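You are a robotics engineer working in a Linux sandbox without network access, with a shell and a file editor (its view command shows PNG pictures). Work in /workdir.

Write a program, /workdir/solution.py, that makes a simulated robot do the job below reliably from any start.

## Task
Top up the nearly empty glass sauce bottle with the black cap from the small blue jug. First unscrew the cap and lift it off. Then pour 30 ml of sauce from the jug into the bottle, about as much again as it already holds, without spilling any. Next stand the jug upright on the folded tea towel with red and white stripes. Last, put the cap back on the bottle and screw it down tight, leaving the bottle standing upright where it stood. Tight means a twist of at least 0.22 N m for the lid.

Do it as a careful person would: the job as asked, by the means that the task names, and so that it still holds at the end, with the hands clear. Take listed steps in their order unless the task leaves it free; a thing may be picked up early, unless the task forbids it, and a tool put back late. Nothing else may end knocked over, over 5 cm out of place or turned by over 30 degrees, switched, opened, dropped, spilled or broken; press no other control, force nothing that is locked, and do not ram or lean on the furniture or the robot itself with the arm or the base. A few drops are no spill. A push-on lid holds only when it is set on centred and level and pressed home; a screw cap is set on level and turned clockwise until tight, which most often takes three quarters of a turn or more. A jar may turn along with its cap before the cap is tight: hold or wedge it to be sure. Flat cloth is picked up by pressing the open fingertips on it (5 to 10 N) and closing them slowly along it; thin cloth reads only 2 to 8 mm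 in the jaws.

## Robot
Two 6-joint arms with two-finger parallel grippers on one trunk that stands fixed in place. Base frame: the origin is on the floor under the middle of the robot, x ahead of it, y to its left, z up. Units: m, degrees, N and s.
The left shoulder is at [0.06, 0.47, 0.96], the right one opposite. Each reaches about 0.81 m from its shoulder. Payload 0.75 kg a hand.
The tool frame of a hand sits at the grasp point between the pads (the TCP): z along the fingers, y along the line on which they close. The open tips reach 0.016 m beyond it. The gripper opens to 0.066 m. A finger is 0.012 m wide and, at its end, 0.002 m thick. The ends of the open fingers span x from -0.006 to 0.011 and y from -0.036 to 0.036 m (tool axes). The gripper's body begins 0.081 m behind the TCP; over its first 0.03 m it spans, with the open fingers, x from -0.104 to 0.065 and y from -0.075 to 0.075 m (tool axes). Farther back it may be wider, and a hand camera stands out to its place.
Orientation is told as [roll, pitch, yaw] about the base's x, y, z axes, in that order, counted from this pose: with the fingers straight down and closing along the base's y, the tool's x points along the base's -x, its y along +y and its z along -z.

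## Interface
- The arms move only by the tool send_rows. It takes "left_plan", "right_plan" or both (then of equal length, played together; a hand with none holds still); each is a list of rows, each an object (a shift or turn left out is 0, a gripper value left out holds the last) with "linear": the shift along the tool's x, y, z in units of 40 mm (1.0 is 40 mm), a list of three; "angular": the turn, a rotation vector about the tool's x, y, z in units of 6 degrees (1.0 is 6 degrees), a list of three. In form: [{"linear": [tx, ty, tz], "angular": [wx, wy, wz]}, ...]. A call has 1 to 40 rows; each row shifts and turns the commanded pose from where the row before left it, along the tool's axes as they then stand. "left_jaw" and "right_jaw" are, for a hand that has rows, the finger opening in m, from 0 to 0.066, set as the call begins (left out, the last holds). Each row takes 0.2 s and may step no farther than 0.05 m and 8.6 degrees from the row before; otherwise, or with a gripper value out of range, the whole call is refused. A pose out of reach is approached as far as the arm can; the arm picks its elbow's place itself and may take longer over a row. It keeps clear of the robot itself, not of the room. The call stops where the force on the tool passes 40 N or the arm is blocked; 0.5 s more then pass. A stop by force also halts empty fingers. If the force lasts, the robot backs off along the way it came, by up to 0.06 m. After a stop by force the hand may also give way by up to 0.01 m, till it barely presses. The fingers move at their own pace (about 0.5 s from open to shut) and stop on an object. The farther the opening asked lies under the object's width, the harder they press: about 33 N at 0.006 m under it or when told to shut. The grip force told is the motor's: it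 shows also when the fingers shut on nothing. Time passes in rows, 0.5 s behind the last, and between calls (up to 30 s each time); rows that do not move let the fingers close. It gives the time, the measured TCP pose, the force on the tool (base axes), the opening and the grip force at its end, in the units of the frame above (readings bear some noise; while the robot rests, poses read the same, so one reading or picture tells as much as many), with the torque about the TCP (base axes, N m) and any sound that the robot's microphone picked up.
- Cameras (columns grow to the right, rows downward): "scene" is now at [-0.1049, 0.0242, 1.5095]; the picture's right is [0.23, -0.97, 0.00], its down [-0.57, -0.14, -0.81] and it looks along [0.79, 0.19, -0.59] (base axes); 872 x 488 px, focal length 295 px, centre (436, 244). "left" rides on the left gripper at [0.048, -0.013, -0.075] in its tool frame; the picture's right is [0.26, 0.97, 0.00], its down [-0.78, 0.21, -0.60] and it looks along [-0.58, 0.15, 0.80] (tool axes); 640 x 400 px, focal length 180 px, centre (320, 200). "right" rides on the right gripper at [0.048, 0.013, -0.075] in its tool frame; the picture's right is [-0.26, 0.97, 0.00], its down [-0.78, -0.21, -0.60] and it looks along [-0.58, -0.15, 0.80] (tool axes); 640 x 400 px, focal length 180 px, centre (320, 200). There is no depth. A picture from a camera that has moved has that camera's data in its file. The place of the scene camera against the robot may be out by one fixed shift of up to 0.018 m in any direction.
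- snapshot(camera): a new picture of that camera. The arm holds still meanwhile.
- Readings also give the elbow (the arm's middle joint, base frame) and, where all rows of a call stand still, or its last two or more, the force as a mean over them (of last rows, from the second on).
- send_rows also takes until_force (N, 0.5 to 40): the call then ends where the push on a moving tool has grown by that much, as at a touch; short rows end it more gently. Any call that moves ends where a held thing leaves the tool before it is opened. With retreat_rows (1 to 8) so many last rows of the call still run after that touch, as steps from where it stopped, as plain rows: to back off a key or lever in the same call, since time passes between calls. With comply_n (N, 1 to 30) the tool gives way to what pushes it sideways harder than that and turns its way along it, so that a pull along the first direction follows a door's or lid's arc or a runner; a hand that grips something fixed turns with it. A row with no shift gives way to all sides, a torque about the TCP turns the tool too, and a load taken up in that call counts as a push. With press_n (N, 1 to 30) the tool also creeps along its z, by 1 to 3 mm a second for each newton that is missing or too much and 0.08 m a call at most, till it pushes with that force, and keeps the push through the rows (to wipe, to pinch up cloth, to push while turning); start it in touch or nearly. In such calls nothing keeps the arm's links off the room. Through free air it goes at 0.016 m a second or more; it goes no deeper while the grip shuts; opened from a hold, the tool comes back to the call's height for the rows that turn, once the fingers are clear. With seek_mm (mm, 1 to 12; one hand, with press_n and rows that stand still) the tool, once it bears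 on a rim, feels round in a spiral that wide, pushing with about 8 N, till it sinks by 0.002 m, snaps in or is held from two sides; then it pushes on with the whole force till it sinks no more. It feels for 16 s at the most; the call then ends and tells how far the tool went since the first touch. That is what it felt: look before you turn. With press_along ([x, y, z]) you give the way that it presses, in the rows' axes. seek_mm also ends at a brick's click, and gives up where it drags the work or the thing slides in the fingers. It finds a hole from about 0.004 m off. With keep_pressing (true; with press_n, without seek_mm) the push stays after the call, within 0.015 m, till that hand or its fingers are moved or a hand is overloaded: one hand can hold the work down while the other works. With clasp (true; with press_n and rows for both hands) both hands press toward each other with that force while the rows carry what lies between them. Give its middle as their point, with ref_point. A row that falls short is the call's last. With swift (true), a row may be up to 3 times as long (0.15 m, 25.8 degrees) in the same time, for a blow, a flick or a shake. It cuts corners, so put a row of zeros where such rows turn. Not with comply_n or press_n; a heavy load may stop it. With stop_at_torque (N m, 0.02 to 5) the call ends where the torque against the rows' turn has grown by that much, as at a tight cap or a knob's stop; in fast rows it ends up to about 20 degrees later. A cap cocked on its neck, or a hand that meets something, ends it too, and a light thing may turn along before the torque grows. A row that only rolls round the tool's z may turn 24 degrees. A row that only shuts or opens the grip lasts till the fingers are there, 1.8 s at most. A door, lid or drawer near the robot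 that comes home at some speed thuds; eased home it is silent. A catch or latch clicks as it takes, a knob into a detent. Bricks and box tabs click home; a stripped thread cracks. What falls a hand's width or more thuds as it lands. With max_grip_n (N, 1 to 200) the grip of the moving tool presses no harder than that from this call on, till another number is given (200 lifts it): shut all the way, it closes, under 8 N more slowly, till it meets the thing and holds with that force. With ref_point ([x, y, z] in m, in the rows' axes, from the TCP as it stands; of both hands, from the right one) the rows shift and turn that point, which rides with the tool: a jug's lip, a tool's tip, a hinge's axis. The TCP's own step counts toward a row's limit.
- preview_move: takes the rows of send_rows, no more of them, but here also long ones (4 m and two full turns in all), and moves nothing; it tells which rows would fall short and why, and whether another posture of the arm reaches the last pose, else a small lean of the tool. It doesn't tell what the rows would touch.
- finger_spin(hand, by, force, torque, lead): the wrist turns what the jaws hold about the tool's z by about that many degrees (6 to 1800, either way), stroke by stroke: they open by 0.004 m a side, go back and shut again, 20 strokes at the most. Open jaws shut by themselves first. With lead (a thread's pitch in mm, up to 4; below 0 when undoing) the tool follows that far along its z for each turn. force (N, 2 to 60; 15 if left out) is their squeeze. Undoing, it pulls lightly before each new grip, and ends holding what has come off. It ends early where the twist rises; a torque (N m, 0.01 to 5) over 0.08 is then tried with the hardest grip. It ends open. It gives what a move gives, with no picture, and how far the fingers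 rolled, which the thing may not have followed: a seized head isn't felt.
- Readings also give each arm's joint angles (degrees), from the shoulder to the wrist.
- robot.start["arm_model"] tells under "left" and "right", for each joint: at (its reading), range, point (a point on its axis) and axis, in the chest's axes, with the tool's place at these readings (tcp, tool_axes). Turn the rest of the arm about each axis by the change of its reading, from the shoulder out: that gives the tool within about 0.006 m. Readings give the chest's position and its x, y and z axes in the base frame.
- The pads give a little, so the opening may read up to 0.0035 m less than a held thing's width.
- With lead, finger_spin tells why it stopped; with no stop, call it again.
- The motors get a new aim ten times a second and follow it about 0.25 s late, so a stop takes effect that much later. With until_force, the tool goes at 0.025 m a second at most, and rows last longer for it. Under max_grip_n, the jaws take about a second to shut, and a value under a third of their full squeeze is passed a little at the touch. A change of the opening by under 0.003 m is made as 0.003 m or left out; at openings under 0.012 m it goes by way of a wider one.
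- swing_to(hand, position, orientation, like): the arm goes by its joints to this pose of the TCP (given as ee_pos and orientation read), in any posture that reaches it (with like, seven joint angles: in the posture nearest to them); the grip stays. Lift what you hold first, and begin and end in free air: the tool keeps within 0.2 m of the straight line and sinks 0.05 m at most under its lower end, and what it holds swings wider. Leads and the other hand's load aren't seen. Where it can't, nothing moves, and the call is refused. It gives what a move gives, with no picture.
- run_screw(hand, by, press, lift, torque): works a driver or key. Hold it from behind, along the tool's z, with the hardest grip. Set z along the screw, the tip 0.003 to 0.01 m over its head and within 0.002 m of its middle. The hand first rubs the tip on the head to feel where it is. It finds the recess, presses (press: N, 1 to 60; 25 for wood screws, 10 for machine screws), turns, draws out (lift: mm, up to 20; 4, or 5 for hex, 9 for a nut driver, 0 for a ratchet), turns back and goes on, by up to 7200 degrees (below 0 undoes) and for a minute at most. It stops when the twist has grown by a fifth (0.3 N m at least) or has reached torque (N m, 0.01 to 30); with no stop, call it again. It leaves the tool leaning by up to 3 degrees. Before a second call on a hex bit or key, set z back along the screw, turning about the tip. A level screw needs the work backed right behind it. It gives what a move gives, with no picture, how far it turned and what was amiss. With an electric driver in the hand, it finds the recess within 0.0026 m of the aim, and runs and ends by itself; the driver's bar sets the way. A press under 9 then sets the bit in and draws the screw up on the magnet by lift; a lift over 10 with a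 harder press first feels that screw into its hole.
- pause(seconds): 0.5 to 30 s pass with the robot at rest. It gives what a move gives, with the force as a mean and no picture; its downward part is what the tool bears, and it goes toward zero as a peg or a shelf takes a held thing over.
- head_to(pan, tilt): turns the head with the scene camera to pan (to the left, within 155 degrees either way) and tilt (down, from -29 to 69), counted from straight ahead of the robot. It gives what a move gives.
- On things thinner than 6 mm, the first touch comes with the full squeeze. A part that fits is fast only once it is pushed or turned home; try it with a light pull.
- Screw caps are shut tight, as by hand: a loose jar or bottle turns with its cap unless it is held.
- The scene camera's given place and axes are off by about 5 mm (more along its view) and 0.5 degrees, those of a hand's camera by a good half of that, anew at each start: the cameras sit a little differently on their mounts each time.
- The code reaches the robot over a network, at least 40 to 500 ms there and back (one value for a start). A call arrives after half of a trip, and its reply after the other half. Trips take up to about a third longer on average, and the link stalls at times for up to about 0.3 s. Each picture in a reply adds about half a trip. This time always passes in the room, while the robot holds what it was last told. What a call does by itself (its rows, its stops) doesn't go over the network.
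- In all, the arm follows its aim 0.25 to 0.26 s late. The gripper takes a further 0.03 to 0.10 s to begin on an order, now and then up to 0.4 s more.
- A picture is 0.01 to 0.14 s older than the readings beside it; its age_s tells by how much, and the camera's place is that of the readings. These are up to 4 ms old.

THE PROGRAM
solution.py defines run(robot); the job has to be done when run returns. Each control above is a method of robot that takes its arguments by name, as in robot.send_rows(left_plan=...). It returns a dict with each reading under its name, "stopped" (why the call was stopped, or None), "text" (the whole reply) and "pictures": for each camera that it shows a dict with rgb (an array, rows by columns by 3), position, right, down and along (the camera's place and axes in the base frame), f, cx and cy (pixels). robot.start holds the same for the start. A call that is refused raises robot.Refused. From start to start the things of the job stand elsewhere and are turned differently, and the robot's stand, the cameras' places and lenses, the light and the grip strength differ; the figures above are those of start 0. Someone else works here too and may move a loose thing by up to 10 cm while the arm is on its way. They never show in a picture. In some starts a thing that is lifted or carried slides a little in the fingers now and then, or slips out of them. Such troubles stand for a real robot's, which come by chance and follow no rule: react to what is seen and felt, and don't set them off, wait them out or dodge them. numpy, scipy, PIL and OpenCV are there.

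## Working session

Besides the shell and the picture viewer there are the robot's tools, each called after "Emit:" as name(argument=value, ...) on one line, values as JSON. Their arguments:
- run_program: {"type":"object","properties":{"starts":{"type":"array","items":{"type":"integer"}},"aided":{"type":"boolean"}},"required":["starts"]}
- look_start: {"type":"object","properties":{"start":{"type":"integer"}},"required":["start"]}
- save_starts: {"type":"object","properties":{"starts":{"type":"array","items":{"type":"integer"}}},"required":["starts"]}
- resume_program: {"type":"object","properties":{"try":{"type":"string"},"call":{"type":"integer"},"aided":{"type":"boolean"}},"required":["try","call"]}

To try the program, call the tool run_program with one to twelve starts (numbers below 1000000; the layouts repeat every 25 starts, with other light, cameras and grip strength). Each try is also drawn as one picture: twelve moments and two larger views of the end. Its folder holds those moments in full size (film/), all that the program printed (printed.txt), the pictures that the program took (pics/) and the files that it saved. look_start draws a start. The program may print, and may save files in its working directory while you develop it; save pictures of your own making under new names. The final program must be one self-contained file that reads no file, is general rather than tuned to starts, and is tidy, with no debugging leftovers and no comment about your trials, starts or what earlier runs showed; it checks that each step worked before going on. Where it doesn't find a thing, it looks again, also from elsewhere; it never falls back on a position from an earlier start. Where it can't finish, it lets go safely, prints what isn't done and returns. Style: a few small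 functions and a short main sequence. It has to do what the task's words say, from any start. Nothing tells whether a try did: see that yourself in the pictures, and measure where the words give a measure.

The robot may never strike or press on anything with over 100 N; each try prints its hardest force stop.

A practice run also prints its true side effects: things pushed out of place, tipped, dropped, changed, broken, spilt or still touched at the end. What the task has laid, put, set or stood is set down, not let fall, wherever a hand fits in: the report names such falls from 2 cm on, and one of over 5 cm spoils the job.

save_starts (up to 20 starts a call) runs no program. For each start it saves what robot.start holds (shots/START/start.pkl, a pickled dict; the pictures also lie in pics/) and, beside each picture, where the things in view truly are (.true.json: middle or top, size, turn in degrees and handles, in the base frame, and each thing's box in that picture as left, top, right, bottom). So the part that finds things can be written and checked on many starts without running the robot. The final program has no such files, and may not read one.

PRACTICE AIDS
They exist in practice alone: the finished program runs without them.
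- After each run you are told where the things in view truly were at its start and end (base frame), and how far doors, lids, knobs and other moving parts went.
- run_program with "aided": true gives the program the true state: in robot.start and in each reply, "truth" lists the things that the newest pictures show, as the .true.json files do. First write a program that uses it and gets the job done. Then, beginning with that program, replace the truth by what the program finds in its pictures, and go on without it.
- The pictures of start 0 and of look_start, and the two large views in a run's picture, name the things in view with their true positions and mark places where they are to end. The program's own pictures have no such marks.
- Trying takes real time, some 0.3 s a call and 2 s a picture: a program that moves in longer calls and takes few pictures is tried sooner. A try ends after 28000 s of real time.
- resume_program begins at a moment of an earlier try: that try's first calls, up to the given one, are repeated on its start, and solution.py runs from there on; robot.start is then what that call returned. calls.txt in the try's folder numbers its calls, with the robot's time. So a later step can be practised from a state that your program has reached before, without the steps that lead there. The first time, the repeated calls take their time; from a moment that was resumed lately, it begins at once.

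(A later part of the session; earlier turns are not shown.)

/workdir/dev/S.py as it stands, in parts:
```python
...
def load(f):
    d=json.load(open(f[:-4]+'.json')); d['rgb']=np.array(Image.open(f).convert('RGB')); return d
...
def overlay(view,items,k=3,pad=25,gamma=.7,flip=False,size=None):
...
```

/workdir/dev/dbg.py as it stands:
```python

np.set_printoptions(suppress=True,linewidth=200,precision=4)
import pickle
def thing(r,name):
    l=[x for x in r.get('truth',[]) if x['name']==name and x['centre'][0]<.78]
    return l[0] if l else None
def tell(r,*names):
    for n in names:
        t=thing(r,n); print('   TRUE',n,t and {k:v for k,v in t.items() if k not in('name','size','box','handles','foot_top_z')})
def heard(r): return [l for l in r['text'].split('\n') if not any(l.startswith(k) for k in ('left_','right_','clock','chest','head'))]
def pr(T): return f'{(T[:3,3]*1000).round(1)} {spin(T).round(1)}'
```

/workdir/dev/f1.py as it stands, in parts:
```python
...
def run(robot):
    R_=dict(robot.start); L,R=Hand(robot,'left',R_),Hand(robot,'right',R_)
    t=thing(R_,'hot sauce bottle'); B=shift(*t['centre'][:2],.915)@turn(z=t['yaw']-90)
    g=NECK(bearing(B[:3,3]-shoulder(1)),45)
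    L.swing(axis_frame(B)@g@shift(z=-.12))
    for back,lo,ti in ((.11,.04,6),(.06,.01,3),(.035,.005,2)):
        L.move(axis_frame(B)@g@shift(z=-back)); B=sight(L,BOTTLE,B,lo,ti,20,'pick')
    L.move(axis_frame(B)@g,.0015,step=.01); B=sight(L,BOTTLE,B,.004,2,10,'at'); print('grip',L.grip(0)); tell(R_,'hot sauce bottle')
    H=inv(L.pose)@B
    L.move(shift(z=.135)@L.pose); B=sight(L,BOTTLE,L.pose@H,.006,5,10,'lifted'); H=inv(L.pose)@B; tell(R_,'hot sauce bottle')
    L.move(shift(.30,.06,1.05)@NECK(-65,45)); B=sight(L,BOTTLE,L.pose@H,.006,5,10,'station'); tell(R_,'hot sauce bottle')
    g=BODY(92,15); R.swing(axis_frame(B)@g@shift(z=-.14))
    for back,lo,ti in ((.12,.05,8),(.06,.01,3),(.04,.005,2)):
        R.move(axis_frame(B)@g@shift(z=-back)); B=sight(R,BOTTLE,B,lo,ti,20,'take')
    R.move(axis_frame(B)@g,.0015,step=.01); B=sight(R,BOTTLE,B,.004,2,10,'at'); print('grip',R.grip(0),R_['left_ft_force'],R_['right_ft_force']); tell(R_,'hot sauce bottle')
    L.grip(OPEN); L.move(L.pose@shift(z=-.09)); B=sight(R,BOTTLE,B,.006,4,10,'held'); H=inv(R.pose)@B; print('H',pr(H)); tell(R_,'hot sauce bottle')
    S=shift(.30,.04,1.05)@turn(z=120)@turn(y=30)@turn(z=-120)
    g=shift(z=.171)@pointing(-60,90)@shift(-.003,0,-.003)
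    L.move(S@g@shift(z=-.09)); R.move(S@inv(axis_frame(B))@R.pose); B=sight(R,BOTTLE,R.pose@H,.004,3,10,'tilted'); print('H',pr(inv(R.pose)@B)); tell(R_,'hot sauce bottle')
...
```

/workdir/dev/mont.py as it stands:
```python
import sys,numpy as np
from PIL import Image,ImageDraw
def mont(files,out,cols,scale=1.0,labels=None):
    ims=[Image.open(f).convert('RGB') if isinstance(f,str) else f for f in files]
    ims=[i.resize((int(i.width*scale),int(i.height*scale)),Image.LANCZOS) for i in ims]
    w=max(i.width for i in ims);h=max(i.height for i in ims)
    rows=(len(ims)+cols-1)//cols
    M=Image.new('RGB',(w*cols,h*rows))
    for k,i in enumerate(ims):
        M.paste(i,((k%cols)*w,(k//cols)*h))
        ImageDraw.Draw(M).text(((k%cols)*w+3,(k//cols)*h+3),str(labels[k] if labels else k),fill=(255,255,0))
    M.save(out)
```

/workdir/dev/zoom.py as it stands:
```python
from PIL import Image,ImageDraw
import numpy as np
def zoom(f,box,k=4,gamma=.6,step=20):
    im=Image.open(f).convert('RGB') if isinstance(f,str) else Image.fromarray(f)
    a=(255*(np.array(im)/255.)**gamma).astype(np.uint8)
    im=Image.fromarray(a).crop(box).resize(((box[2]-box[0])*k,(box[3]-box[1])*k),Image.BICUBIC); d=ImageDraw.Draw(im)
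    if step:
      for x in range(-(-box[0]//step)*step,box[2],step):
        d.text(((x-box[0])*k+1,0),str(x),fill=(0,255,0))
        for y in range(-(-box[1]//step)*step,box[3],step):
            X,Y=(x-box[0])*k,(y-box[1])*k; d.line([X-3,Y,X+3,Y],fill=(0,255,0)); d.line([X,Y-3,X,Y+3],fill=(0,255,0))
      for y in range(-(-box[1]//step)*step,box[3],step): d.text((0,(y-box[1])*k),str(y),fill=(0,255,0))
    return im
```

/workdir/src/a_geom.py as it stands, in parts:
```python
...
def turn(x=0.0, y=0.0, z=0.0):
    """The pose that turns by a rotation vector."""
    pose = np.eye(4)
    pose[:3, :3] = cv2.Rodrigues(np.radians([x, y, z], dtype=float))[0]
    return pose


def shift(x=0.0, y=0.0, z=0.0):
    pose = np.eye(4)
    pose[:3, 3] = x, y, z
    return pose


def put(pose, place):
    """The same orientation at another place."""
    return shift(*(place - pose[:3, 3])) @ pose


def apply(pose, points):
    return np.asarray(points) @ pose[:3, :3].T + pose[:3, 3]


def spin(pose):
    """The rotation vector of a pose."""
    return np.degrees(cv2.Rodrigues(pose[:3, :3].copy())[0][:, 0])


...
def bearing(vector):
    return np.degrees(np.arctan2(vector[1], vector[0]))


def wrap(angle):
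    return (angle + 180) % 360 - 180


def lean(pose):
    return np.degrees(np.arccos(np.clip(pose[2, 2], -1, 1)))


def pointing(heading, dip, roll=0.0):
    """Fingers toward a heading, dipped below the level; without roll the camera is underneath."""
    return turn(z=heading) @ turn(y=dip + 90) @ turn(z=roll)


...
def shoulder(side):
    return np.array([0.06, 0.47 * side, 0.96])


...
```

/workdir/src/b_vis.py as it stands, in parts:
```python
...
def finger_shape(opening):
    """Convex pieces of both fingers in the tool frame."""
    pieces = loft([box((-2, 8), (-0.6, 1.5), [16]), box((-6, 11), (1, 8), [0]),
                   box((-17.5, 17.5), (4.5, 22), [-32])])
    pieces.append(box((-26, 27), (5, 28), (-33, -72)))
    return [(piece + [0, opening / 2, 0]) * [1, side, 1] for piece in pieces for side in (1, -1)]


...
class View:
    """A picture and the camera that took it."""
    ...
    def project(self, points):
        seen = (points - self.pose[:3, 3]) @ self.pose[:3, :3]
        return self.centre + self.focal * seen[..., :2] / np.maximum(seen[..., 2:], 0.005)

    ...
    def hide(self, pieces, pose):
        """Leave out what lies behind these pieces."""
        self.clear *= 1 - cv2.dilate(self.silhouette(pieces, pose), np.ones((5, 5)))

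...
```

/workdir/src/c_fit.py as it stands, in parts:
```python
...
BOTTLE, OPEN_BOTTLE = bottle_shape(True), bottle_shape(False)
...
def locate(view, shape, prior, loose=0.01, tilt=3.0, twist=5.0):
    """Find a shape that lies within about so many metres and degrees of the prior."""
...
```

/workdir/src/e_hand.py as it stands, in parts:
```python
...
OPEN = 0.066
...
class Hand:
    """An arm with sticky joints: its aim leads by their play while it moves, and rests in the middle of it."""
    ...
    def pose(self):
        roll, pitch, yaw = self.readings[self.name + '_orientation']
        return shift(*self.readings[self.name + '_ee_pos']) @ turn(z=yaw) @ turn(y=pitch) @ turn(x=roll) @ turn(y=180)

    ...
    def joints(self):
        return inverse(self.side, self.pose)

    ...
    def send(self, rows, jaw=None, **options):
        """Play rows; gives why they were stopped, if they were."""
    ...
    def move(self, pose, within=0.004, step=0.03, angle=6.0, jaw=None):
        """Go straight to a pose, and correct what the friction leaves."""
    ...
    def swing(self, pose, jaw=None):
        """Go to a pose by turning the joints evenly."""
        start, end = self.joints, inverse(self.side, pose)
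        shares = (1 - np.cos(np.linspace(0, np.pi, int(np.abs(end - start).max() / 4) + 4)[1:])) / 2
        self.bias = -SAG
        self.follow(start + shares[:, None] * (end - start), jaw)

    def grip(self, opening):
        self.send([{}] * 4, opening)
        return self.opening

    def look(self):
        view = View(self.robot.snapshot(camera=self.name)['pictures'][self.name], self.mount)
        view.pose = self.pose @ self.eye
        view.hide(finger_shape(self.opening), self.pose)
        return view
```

Emit:
run_program(starts=[0,7], aided=true)

```text
start 0: the program crashed; ended at 27 s after 12 calls; force stops 0; side effects: none; picture: runs/012_start0/film.png
truly, at the start (base frame, m): hot sauce bottle middle [0.542, 0.097, 0.999], turned 124.0 degrees; cream jug middle [0.482, 0.187, 0.965], turned 180.0 degrees; folded tea towel middle [0.366, -0.09, 0.923], turned 151.0 degrees; lid middle [0.542, 0.097, 1.078], turned 124.0 degrees; empty seltzer can middle [0.368, 0.485, 0.976], turned -90.0 degrees; empty seltzer can middle [0.368, 0.4, 0.976], turned -90.0 degrees; empty seltzer can middle [0.368, 0.57, 0.976], turned -90.0 degrees; date stamp middle [0.378, 0.247, 0.954], turned -90.0 degrees; can crusher ram middle [0.628, 0.45, 1.134], slid to -0.0 (shut 0.0, open 0.126); label card middle [0.538, 0.277, 0.916], turned 0.0 degrees; can crusher lever middle [0.675, 0.406, 1.301], turned to -0.0 degrees (shut 0.0, open 115.0)
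truly, at the end (base frame, m): hot sauce bottle middle [0.542, 0.097, 0.999], turned 125.0 degrees; cream jug middle [0.482, 0.187, 0.965], turned 180.0 degrees; folded tea towel middle [0.366, -0.09, 0.923], turned 151.0 degrees; lid middle [0.542, 0.097, 1.079], turned 125.0 degrees; empty carton middle [0.7, 0.05, 1.032], turned -90.0 degrees; label card middle [0.538, 0.277, 0.916], turned 0.0 degrees; empty carton middle [0.7, -0.065, 1.032], turned -90.0 degrees; date stamp middle [0.378, 0.247, 0.954], turned -90.0 degrees; lid middle [0.81, 0.15, 1.034], turned 180.0 degrees; spare jar middle [0.81, 0.15, 0.976], turned -180.0 degrees; returns cupboard drawer middle [0.489, 0.17, 0.751], slid to 0.0 (shut 0.0, open 0.42); empty carton middle [0.7, -0.18, 1.032], turned -90.0 degrees; empty seltzer can middle [0.368, 0.4, 0.976], turned -90.0 degrees; can crusher ram middle [0.628, 0.45, 1.134], slid to -0.0 (shut 0.0, open 0.126); can crusher lever middle [0.675, 0.406, 1.301], turned to -0.0 degrees (shut 0.0, open 115.0); empty seltzer can middle [0.368, 0.485, 0.976], turned -90.0 degrees
truly, parts that move: can crusher ram slides from 0 (shut) to 126 (open) mm: -0 at the start, -0 to -0 on the way, -0 at the end; can crusher lever turns from 0 (shut) to 115 (open) degrees: -0 at the start, -0 to -0 on the way, -0 at the end; returns cupboard drawer slides from 0 (shut) to 420 (open) mm: 0 at the start, 0 to 0 on the way, 0 at the end
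pick left q 0.43 moved [-0.6 -3.8  5.7] [ 0.7 -2.7 -6.3]
pick left q 0.39 moved [-2.  -1.1  0.5] [-0.3 -0.3  0.2]
pick left q 0.33 moved [-1.2  0.8 -1.5] [ 0.1  0.2 -0.2]
at left q 0.36 moved [-0.5 -0.2 -1. ] [ 0.1  0.1 -0.1]
grip 0.0244
   TRUE hot sauce bottle {'centre': [0.542, 0.097, 0.999], 'yaw': 125.0, 'tilt': 0}
Traceback (most recent call last):
  File "solution.py", line 518, in run
    L.move(shift(z=.135)@L.pose); B=sight(L,BOTTLE,L.pose@H,.006,5,10,'lifted'); H=inv(L.pose)@B; tell(R_,'hot sauce bottle')
    ~~~~~~^^^^^^^^^^^^^^^^^^^^^^
  File "solution.py", line 461, in move
    raise Trouble(f'the {self.name} arm cannot go that way')
<run_path>.Trouble: the left arm cannot go that way

start 7: the program crashed; ended at 26 s after 14 calls; force stops 0; side effects: bottle is still touched; picture: runs/012_start7/film.png
truly, at the start (base frame, m): hot sauce bottle middle [0.509, 0.033, 0.999], turned 35.0 degrees; cream jug middle [0.511, 0.155, 0.965], turned -178.0 degrees; folded tea towel middle [0.465, -0.129, 0.923], turned -87.0 degrees; lid middle [0.509, 0.033, 1.078], turned 35.0 degrees; empty seltzer can middle [0.368, 0.5, 0.976], turned -90.0 degrees; empty seltzer can middle [0.368, 0.585, 0.976], turned -90.0 degrees; empty seltzer can middle [0.368, 0.67, 0.976], turned -90.0 degrees; date stamp middle [0.378, 0.232, 0.954], turned -90.0 degrees; can crusher ram middle [0.628, 0.55, 1.134], slid to -0.0 (shut 0.0, open 0.126); label card middle [0.538, 0.262, 0.916], turned 0.0 degrees; can crusher lever middle [0.675, 0.506, 1.301], turned to -0.0 degrees (shut 0.0, open 115.0)
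truly, at the end (base frame, m): hot sauce bottle middle [0.508, 0.032, 0.999], turned 35.0 degrees; cream jug middle [0.511, 0.155, 0.965], turned -178.0 degrees; folded tea towel middle [0.465, -0.129, 0.923], turned -87.0 degrees; lid middle [0.508, 0.031, 1.079], turned 35.0 degrees; empty carton middle [0.7, 0.035, 1.032], turned -90.0 degrees; empty carton middle [0.7, -0.08, 1.032], turned -90.0 degrees; empty carton middle [0.7, 0.15, 1.032], turned -90.0 degrees; date stamp middle [0.378, 0.232, 0.954], turned -90.0 degrees; label card middle [0.538, 0.262, 0.916], turned 0.0 degrees; lid middle [0.81, 0.25, 1.034], turned 180.0 degrees; returns cupboard drawer middle [0.489, 0.27, 0.751], slid to 0.0 (shut 0.0, open 0.42)
truly, parts that move: can crusher ram slides from 0 (shut) to 126 (open) mm: -0 at the start, -0 to -0 on the way, -0 at the end; can crusher lever turns from 0 (shut) to 115 (open) degrees: -0 at the start, -0 to -0 on the way, -0 at the end; returns cupboard drawer slides from 0 (shut) to 420 (open) mm: 0 at the start, 0 to 0 on the way, 0 at the end
pick left q 0.39 moved [-1.1 -3.7  4.4] [-2.2  1.4  8.1]
pick left q 0.35 moved [0.2 3.5 0.6] [-0.2 -0.4 -0.8]
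pick left q 0.29 moved [ 0.4  1.1 -0.3] [-0.1 -0.2 -0.6]
at left q 0.27 moved [-1.5  2.9  0.1] [-0.5 -0.7 -1.1]
grip 0.0244
   TRUE hot sauce bottle {'centre': [0.508, 0.032, 0.999], 'yaw': 35.0, 'tilt': 1}
Traceback (most recent call last):
  File "solution.py", line 518, in run
    L.move(shift(z=.135)@L.pose); B=sight(L,BOTTLE,L.pose@H,.006,5,10,'lifted'); H=inv(L.pose)@B; tell(R_,'hot sauce bottle')
    ~~~~~~^^^^^^^^^^^^^^^^^^^^^^
  File "solution.py", line 461, in move
    raise Trouble(f'the {self.name} arm cannot go that way')
<run_path>.Trouble: the left arm cannot go that way
```

```bash
cd /workdir; sed -i 's/shoulder(1)),45)/shoulder(1)),30)/; s/NECK(-65,45)/NECK(-65,30)/; s/shift(z=.135)@L.pose/shift(z=.12)@L.pose/' dev/f1.py; cat src/a_geom.py src/b_vis.py src/c_fit.py src/e_hand.py dev/dbg.py dev/f1.py > solution.py
```

```text
(no output)
```

Emit:
run_program(starts=[0,7], aided=true)

```text
start 0: the program ran to its end; ended at 197 s after 63 calls; force stops 0; side effects: bottle was pushed out of place; bottle is still touched; picture: runs/013_start0/film.png
truly, at the start (base frame, m): hot sauce bottle middle [0.542, 0.097, 0.999], turned 124.0 degrees; cream jug middle [0.482, 0.187, 0.965], turned 180.0 degrees; folded tea towel middle [0.366, -0.09, 0.923], turned 151.0 degrees; lid middle [0.542, 0.097, 1.078], turned 124.0 degrees; empty seltzer can middle [0.368, 0.485, 0.976], turned -90.0 degrees; empty seltzer can middle [0.368, 0.4, 0.976], turned -90.0 degrees; empty seltzer can middle [0.368, 0.57, 0.976], turned -90.0 degrees; date stamp middle [0.378, 0.247, 0.954], turned -90.0 degrees; can crusher ram middle [0.628, 0.45, 1.134], slid to -0.0 (shut 0.0, open 0.126); label card middle [0.538, 0.277, 0.916],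 turned 0.0 degrees; can crusher lever middle [0.675, 0.406, 1.301], turned to -0.0 degrees (shut 0.0, open 115.0)
truly, at the end (base frame, m): hot sauce bottle middle [0.282, 0.075, 1.118], turned 96.0 degrees; cream jug middle [0.482, 0.187, 0.965], turned 180.0 degrees; folded tea towel middle [0.366, -0.09, 0.923], turned 151.0 degrees; lid middle [0.262, 0.112, 1.187], turned -116.0 degrees; date stamp middle [0.378, 0.247, 0.954], turned -90.0 degrees; empty seltzer can middle [0.368, 0.4, 0.976], turned -90.0 degrees; label card middle [0.538, 0.277, 0.916], turned 0.0 degrees; empty seltzer can middle [0.368, 0.485, 0.976], turned -90.0 degrees; empty carton middle [0.7, 0.05, 1.032], turned -90.0 degrees; returns cupboard drawer middle [0.489, 0.17, 0.751], slid to 0.0 (shut 0.0, open 0.42); empty carton middle [0.7, -0.065, 1.032], turned -90.0 degrees
truly, parts that move: can crusher ram slides from 0 (shut) to 126 (open) mm: -0 at the start, -0 to -0 on the way, -0 at the end; can crusher lever turns from 0 (shut) to 115 (open) degrees: -0 at the start, -0 to -0 on the way, -0 at the end; returns cupboard drawer slides from 0 (shut) to 420 (open) mm: 0 at the start, 0 to 0 on the way, 0 at the end
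2
   TRUE hot sauce bottle {'centre': [0.542, 0.097, 0.999], 'yaw': 125.0, 'tilt': 0}
lifted left q 0.23 moved [-2.3 -1.  -0.5] [-0.1 -1.2  2.2]
   TRUE hot sauce bottle {'centre': [0.541, 0.094, 1.118], 'yaw': 124.0, 'tilt': 0}
station left q 0.29 moved [-5.3  4.9 -1.6] [-3.  -4.4 -2.7]
   TRUE hot sauce bottle {'centre': [0.3, 0.063, 1.131], 'yaw': 96.0, 'tilt': 3}
take right q 0.3 moved [ 6.5 -0.4 -7.2] [ 2.8  9.1 16.1]
take right q 0.25 moved [-0.8  0.2  4.1] [-0.1 -0.9  3.9]
take right q 0.28 moved [2.2 0.1 0.5] [0.3 0.5 4.7]
at right q 0.22 moved [0.1 0.3 1.1] [ 0.1 -0.6 -3.5]
grip 0.0464 [-0.2, -0.3, -3.4] [1.5, 0.1, 0.2]
   TRUE hot sauce bottle {'centre': [0.299, 0.062, 1.134], 'yaw': 96.0, 'tilt': 3}
held right q 0.26 moved [-0.7 -0.3 -1.8] [ 0.4  0.  -1.6]
H [74.1 -1.3 26.6] [ 66.3 -89.9 -50.5]
   TRUE hot sauce bottle {'centre': [0.298, 0.062, 1.132], 'yaw': 96.0, 'tilt': 3}
tilted right q 0.3 moved [-0.2  0.3  0.4] [-0.2 -1.7 -4.1]
H [74.5 -0.4 23.3] [ 69.3 -86.7 -53.5]
   TRUE hot sauce bottle {'centre': [0.277, 0.079, 1.126], 'yaw': 95.0, 'tilt': 28}
cap left q 0.28 moved [  0.2 -10.    7.5] [ 2.6 -2.7 -1.5]
cap left q 0.25 moved [-2.1  3.6  3.9] [-0.8 -1.   0.1]
cap left q 0.23 moved [ 0.4 -1.  -0.7] [ 0.2  0.2 -0.5]
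at left q 0.24 moved [-2.1  1.4  0.7] [-0.2 -0.4 -0.4]
cap in tool [ 4.4 -1.6  1.7] [104.9 145.8   0.5] [63. -5. 72. -3. 82.  3.]
grip 0.028 [1.2, -2.9, 1.7] [-0.2, 0.6, 0.0]
   TRUE hot sauce bottle {'centre': [0.278, 0.078, 1.127], 'yaw': 95.0, 'tilt': 29}
   TRUE lid {'centre': [0.259, 0.111, 1.197], 'yaw': 95.0, 'tilt': 29}
shut left q 0.25 moved [0.1 0.6 0.8] [-0.5  0.1  0.2]
['stopped: the force on the tool changed by as much as was asked; the commanded pose is now the measured one', 'fingers rolled: -152.0', 'strokes: 4'] 0.0652 [ 61.  -6.  73.  -2.  82. 175.] [ 1.6 11.1  9.5] [ 140.9 -111.8   -0.8]
   TRUE hot sauce bottle {'centre': [0.282, 0.074, 1.119], 'yaw': 95.0, 'tilt': 31}
   TRUE lid {'centre': [0.262, 0.112, 1.189], 'yaw': -116.0, 'tilt': 31}
['fingers rolled: 0.0', 'strokes: 0', 'stopped: the jaws are shut, and hold nothing'] 0.0 [ 61.  -6.  73.  -2.  82. 175.] [ 1.  11.7 10.9] [-141.   111.5    0.8]
   TRUE hot sauce bottle {'centre': [0.282, 0.074, 1.119], 'yaw': 95.0, 'tilt': 32}
   TRUE lid {'centre': [0.262, 0.112, 1.188], 'yaw': -116.0, 'tilt': 32}
   TRUE hot sauce bottle {'centre': [0.282, 0.074, 1.118], 'yaw': 96.0, 'tilt': 32}
   TRUE lid {'centre': [0.262, 0.112, 1.187], 'yaw': -116.0, 'tilt': 32}

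start 7: the program ran to its end; ended at 228 s after 69 calls; force stops 0; side effects: bottle tipped; bottle was pushed out of place; bottle is still touched; picture: runs/013_start7/film.png
truly, at the start (base frame, m): hot sauce bottle middle [0.509, 0.033, 0.999], turned 35.0 degrees; cream jug middle [0.511, 0.155, 0.965], turned -178.0 degrees; folded tea towel middle [0.465, -0.129, 0.923], turned -87.0 degrees; lid middle [0.509, 0.033, 1.078], turned 35.0 degrees; empty seltzer can middle [0.368, 0.5, 0.976], turned -90.0 degrees; empty seltzer can middle [0.368, 0.585, 0.976], turned -90.0 degrees; empty seltzer can middle [0.368, 0.67, 0.976], turned -90.0 degrees; date stamp middle [0.378, 0.232, 0.954], turned -90.0 degrees; can crusher ram middle [0.628, 0.55, 1.134], slid to -0.0 (shut 0.0, open 0.126); label card middle [0.538, 0.262, 0.916], turned 0.0 degrees; can crusher lever middle [0.675, 0.506, 1.301], turned to -0.0 degrees (shut 0.0, open 115.0)
truly, at the end (base frame, m): hot sauce bottle middle [0.271, 0.087, 1.137], turned 15.0 degrees; cream jug middle [0.511, 0.155, 0.965], turned -178.0 degrees; folded tea towel middle [0.465, -0.129, 0.923], turned -87.0 degrees; lid middle [0.255, 0.146, 1.191], turned -166.0 degrees; date stamp middle [0.378, 0.232, 0.954], turned -90.0 degrees; label card middle [0.538, 0.262, 0.916], turned 0.0 degrees; empty seltzer can middle [0.368, 0.5, 0.976], turned -90.0 degrees; empty carton middle [0.7, 0.035, 1.032], turned -90.0 degrees; empty carton middle [0.7, 0.15, 1.032], turned -90.0 degrees
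truly, parts that move: can crusher ram slides from 0 (shut) to 126 (open) mm: -0 at the start, -0 to -0 on the way, -0 at the end; can crusher lever turns from 0 (shut) to 115 (open) degrees: -0 at the start, -0 to -0 on the way, -0 at the end; returns cupboard drawer slides from 0 (shut) to 420 (open) mm: 0 at the start, 0 to 0 on the way, 0 at the end
0.4 -0.7 -1.2]
at left q 0.29 moved [ 0.5  0.2 -1.4] [-0.1  0.1  1. ]
grip 0.0235
   TRUE hot sauce bottle {'centre': [0.508, 0.033, 0.999], 'yaw': 35.0, 'tilt': 1}
lifted left q 0.3 moved [-2.7 -1.   0.3] [ 0.7 -0.9  0.3]
   TRUE hot sauce bottle {'centre': [0.512, 0.034, 1.117], 'yaw': 36.0, 'tilt': 1}
station left q 0.26 moved [ 0.   0.3 -0. ] [-0.1  0.  -0.6]
   TRUE hot sauce bottle {'centre': [0.302, 0.058, 1.127], 'yaw': 15.0, 'tilt': 3}
take right q 0.27 moved [  0.3  21.2 -14. ] [ -4.3  -2.1 -14.5]
take right q 0.23 moved [ 3.2 -7.9  3.4] [ 2.   0.6 -5.5]
take right q 0.23 moved [-0.2 -1.6  0.6] [ 0.3 -0.1  0.5]
at right q 0.21 moved [-0.4 -4.4  2.5] [2.  0.  1.7]
grip 0.0442 [1.3, -0.7, -2.9] [-2.8, 0.1, -0.6]
   TRUE hot sauce bottle {'centre': [0.303, 0.059, 1.129], 'yaw': 15.0, 'tilt': 3}
held right q 0.25 moved [-1.3 -7.9  0.8] [ 2.8 -1.3  4.9]
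H [71.9 -2.1 22.2] [ 144.9  -10.4 -101.2]
   TRUE hot sauce bottle {'centre': [0.304, 0.058, 1.129], 'yaw': 15.0, 'tilt': 3}
tilted right q 0.31 moved [ 0.5 -0.3  0.2] [ 0.8 -1.9 -3.3]
H [72.2 -3.1 21.3] [ 146.9   -5.8 -102.9]
   TRUE hot sauce bottle {'centre': [0.277, 0.076, 1.125], 'yaw': 17.0, 'tilt': 29}
cap left q 0.17 moved [ -0.7 -16.9   1.8] [-0.4  1.9 -4.6]
cap left q 0.22 moved [-2.4  7.4  2.7] [-0.6 -0.1  1.3]
cap left q 0.23 moved [-0.   1.5  1.4] [-0.4 -0.3  0.2]
at left q 0.2 moved [-1.1  3.3  2.6] [-0.5 -0.3  0.7]
cap in tool [ 3.5 -0.1 -3.7] [-40.7 174.6  -0.8] [60. -5. 73.  3. 82.  1.]
grip 0.0279 [-0.6, 0.8, -1.2] [2.6, 5.8, 0.6]
   TRUE hot sauce bottle {'centre': [0.277, 0.076, 1.127], 'yaw': 17.0, 'tilt': 28}
   TRUE lid {'centre': [0.26, 0.109, 1.197], 'yaw': 17.0, 'tilt': 29}
shut left q 0.18 moved [-0.6  0.2  0.8] [-0.1 -0.   0.5]
['fingers rolled: -153.0', 'strokes: 5'] 0.066 [ 58.  -5.  76.   6.  79. 175.] [ -1.7   9.9 -11.6] [-174.8  -36.3   -0.6]
   TRUE hot sauce bottle {'centre': [0.284, 0.074, 1.118], 'yaw': 17.0, 'tilt': 30}
   TRUE lid {'centre': [0.268, 0.113, 1.188], 'yaw': 170.0, 'tilt': 30}
['fingers rolled: -33.0', 'strokes: 3', 'stopped: the arm has no room for the strokes'] 0.0277 [ 58.  -6.  76.   6.  79. 166.] [  1.1   9.5 -10. ] [-176.8  -22.9   -0.4]
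   TRUE hot sauce bottle {'centre': [0.284, 0.074, 1.115], 'yaw': 17.0, 'tilt': 30}
   TRUE lid {'centre': [0.269, 0.112, 1.185], 'yaw': -161.0, 'tilt': 30}
   TRUE hot sauce bottle {'centre': [0.277, 0.08, 1.138], 'yaw': 16.0, 'tilt': 34}
   TRUE lid {'centre': [0.263, 0.123, 1.206], 'yaw': -162.0, 'tilt': 34}
```

View /workdir/runs/013_start0/film.png

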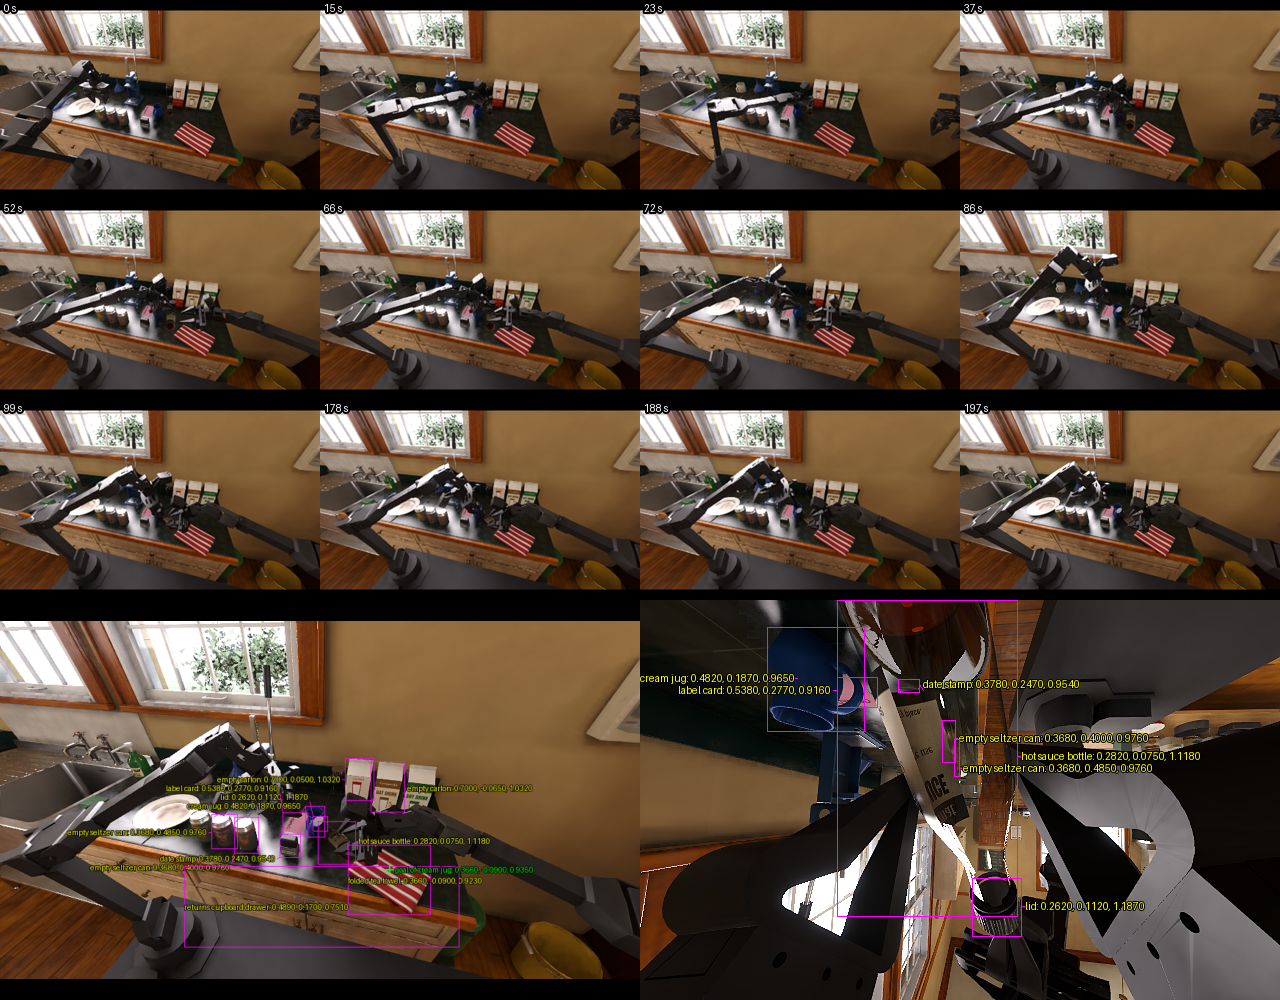

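```bash
cd /workdir; tail -14 runs/013_start0/calls.txt | cut -c1-250; cat > dev/sh.py <<'E'
from S import *
import sys
def shots(run): return pickle.load(open(f'/workdir/runs/{run}/shots.pkl','rb'))
def view_of(s):
    c=s['cam']; v=View(dict(rgb=s['rgb'],f=s['f'],cx=s['c'][0],cy=s['c'][1],right=c[:3,0],down=c[:3,1],along=c[:3,2],position=c[:3,3]))
    if s['tool'] is not None: v.hide(finger_shape(s['opening']),s['tool'])
    return v
if __name__=='__main__':
    S_=shots(sys.argv[1]); idx=eval(sys.argv[2]) if len(sys.argv)>2 else range(len(S_))
    mont([overlay(view_of(S_[i]),[(S_[i].get('shape',BOTTLE),S_[i]['T'])],flip=S_[i]['tool'] is not None,size=(300,420),pad=15) for i in idx],'/tmp/a.png',6,labels=[f"{i} {S_[i]['tag']} {S_[i]['q']:.2f}" for i in idx])
E
cd dev; python sh.py 013_start0
```

```text
50 178.8 s snapshot
51 179.5 s snapshot
52 182.5 s finger_spin
53 182.9 s snapshot
54 183.6 s snapshot
55 186.0 s send_rows
56 187.9 s send_rows
57 189.9 s send_rows
58 191.9 s send_rows
59 192.4 s snapshot
60 193.0 s snapshot
61 195.4 s send_rows
62 195.8 s snapshot
63 196.5 s snapshot
```

View /tmp/a.png

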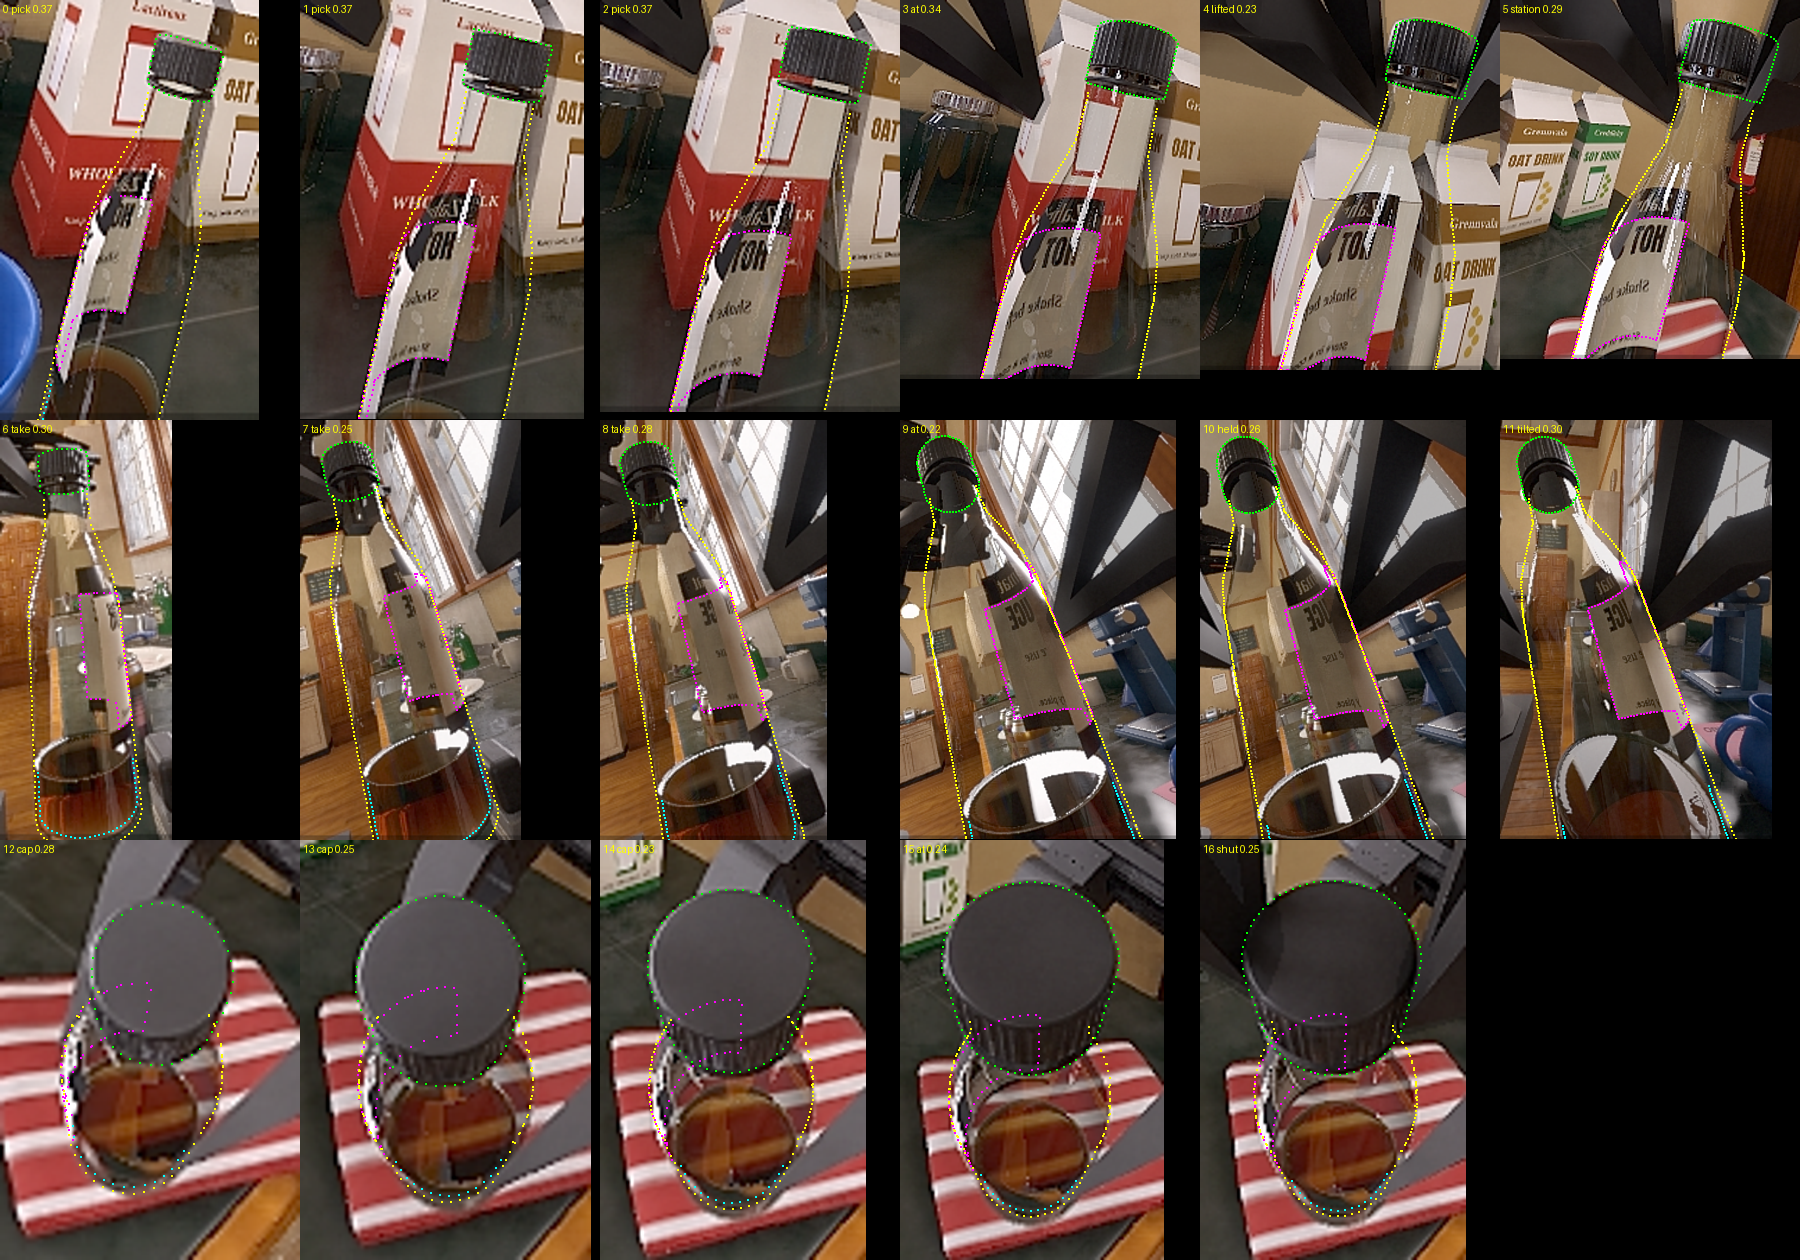

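```bash
cd /workdir; cat > dev/f2.py <<'E'

def axis_frame(pose):
    """The same axis and foot, without the turn about that axis."""
    sideways = np.cross([0, 0, 1], pose[:3, 2])
    return put(turn(*sideways / (norm(sideways) + 1e-9) * lean(pose)), pose[:3, 3])
NECK=lambda h,d:shift(z=.14)@pointing(h,d)@shift(-.003,0,-.008)
BODY=lambda h,d:shift(z=.075)@pointing(h,d)@shift(-.003,0,-.004)
SHOTS=[]
def sight(hand,shape,guess,loose,tilt,twist,tag=''):
    v=hand.look(); T,q=locate(v,shape,guess,loose,tilt,twist)
    print(tag,hand.name,'q',round(q,2),'moved',((apply(T,[0,0,.15])-apply(guess,[0,0,.15]))*1000).round(1),spin(T@inv(guess)).round(1))
    SHOTS.append(dict(tag=tag,name=hand.name,rgb=v.rgb.astype(np.uint8),cam=v.pose,f=v.focal,c=v.centre,tool=hand.pose,opening=hand.opening,T=T,q=q,shape=shape,truth=hand.readings.get('truth'))); pickle.dump(SHOTS,open('shots.pkl','wb'))
    return T
def rel(R_):
    b,l=thing(R_,'hot sauce bottle'),thing(R_,'lid')
    if b and l: print('   lid-bottle',round(norm(np.subtract(l['centre'],b['centre']))*1000,1),'yaw',wrap(l['yaw']-b['yaw']),'tilts',b['tilt'],l['tilt'],b['centre'],'F',R_['left_ft_force'],R_['right_ft_force'],'M',R_['left_moment'],R_['left_grip_width'],[x for x in heard(R_) if 'sound' in x or 'stopped' in x])
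def roll(hand,by,**kw):
    n=int(np.ceil(abs(by)/10)); hand.aim=hand.aim@turn(z=by); return hand.send([{'angular':[0,0,by/n/6]}]*n,**kw)
def run(robot):
    R_=dict(robot.start); L,R=Hand(robot,'left',R_),Hand(robot,'right',R_)
    t=thing(R_,'hot sauce bottle'); B=shift(*t['centre'][:2],.915)@turn(z=t['yaw']-90)
    g=NECK(bearing(B[:3,3]-shoulder(1)),30)
    L.swing(axis_frame(B)@g@shift(z=-.12))
    for back,lo,ti in ((.11,.04,6),(.05,.01,3)):
        L.move(axis_frame(B)@g@shift(z=-back)); B=sight(L,BOTTLE,B,lo,ti,20,'pick')
    L.move(axis_frame(B)@g,.0015,step=.01); print('grip',L.grip(0))
    H=inv(L.pose)@B
    L.move(shift(z=.12)@L.pose)
    L.move(shift(.30,.06,1.05)@NECK(-65,30)); B=L.pose@H
    g=BODY(92,15); R.swing(axis_frame(B)@g@shift(z=-.14))
    for back,lo,ti in ((.12,.05,8),(.05,.01,3)):
        R.move(axis_frame(B)@g@shift(z=-back)); B=sight(R,BOTTLE,B,lo,ti,20,'take')
    R.move(axis_frame(B)@g,.0015,step=.01); print('grip',R.grip(0))
    L.grip(OPEN); L.move(L.pose@shift(z=-.09)); B=sight(R,BOTTLE,B,.006,4,10,'held'); H=inv(R.pose)@B; print('H',pr(H))
    S=shift(.30,.04,1.05)@turn(z=120)@turn(y=30)@turn(z=-120)
    g=shift(z=.171)@pointing(-60,90,160)@shift(-.001,0,-.0045)
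    L.swing(S@g@shift(z=-.09)); R.move(S@inv(axis_frame(B))@R.pose); B=sight(R,BOTTLE,R.pose@H,.004,3,10,'tilted'); print('H',pr(inv(R.pose)@B))
    for back,lo,ti in ((.09,.05,8),(.045,.01,3),(.022,.005,2)):
        L.move(axis_frame(B)@g@shift(z=-back)); B=sight(L,BOTTLE,B,lo,ti,20,'cap')
    L.move(axis_frame(B)@g,.001,step=.01); B=sight(L,BOTTLE,B,.004,2,10,'at'); print('cap in tool',pr(inv(L.pose)@B@shift(z=.171)),L.joints.round(0))
    print('grip',L.grip(0)); rel(R_); L0,R0=L.pose,R.pose
    for k in range(8):
        print(roll(L,-40),L.joints.round(0),pr(inv(L0)@L.pose)[:20],pr(inv(R0)@R.pose)); rel(R_)
    R.look(); L.look(); L1=L.pose
    for k in range(3):
        L.move(L.pose@shift(z=-.008),within=1); print('pull',pr(inv(L1)@L.pose),pr(inv(R0)@R.pose)); rel(R_)
    R.look(); L.look()
    L.move(L.pose@shift(-.03,0,0)); sight(L,OPEN_BOTTLE,B,.006,3,10,'open'); robot.snapshot(camera='scene'); sight(R,OPEN_BOTTLE,R.pose@H,.004,3,10,'open')
E
cat src/a_geom.py src/b_vis.py src/c_fit.py src/e_hand.py dev/dbg.py dev/f2.py > solution.py; cd dev; python - <<'E'
from sh import *
from zoom import zoom
S_=shots('013_start0')
ims=[]
for i,box in ((2,None),(3,None),(15,None)):
    s=S_[i]; v=view_of(s); c=v.project(apply(s['T'],[0,0,.158])).astype(int)
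    ims.append(zoom(s['rgb'],(c[0]-45,c[1]-45,c[0]+45,c[1]+45),6,.6,0).rotate(180))
mont(ims,'/tmp/a.png',3)
E
```

```text
(no output)
```

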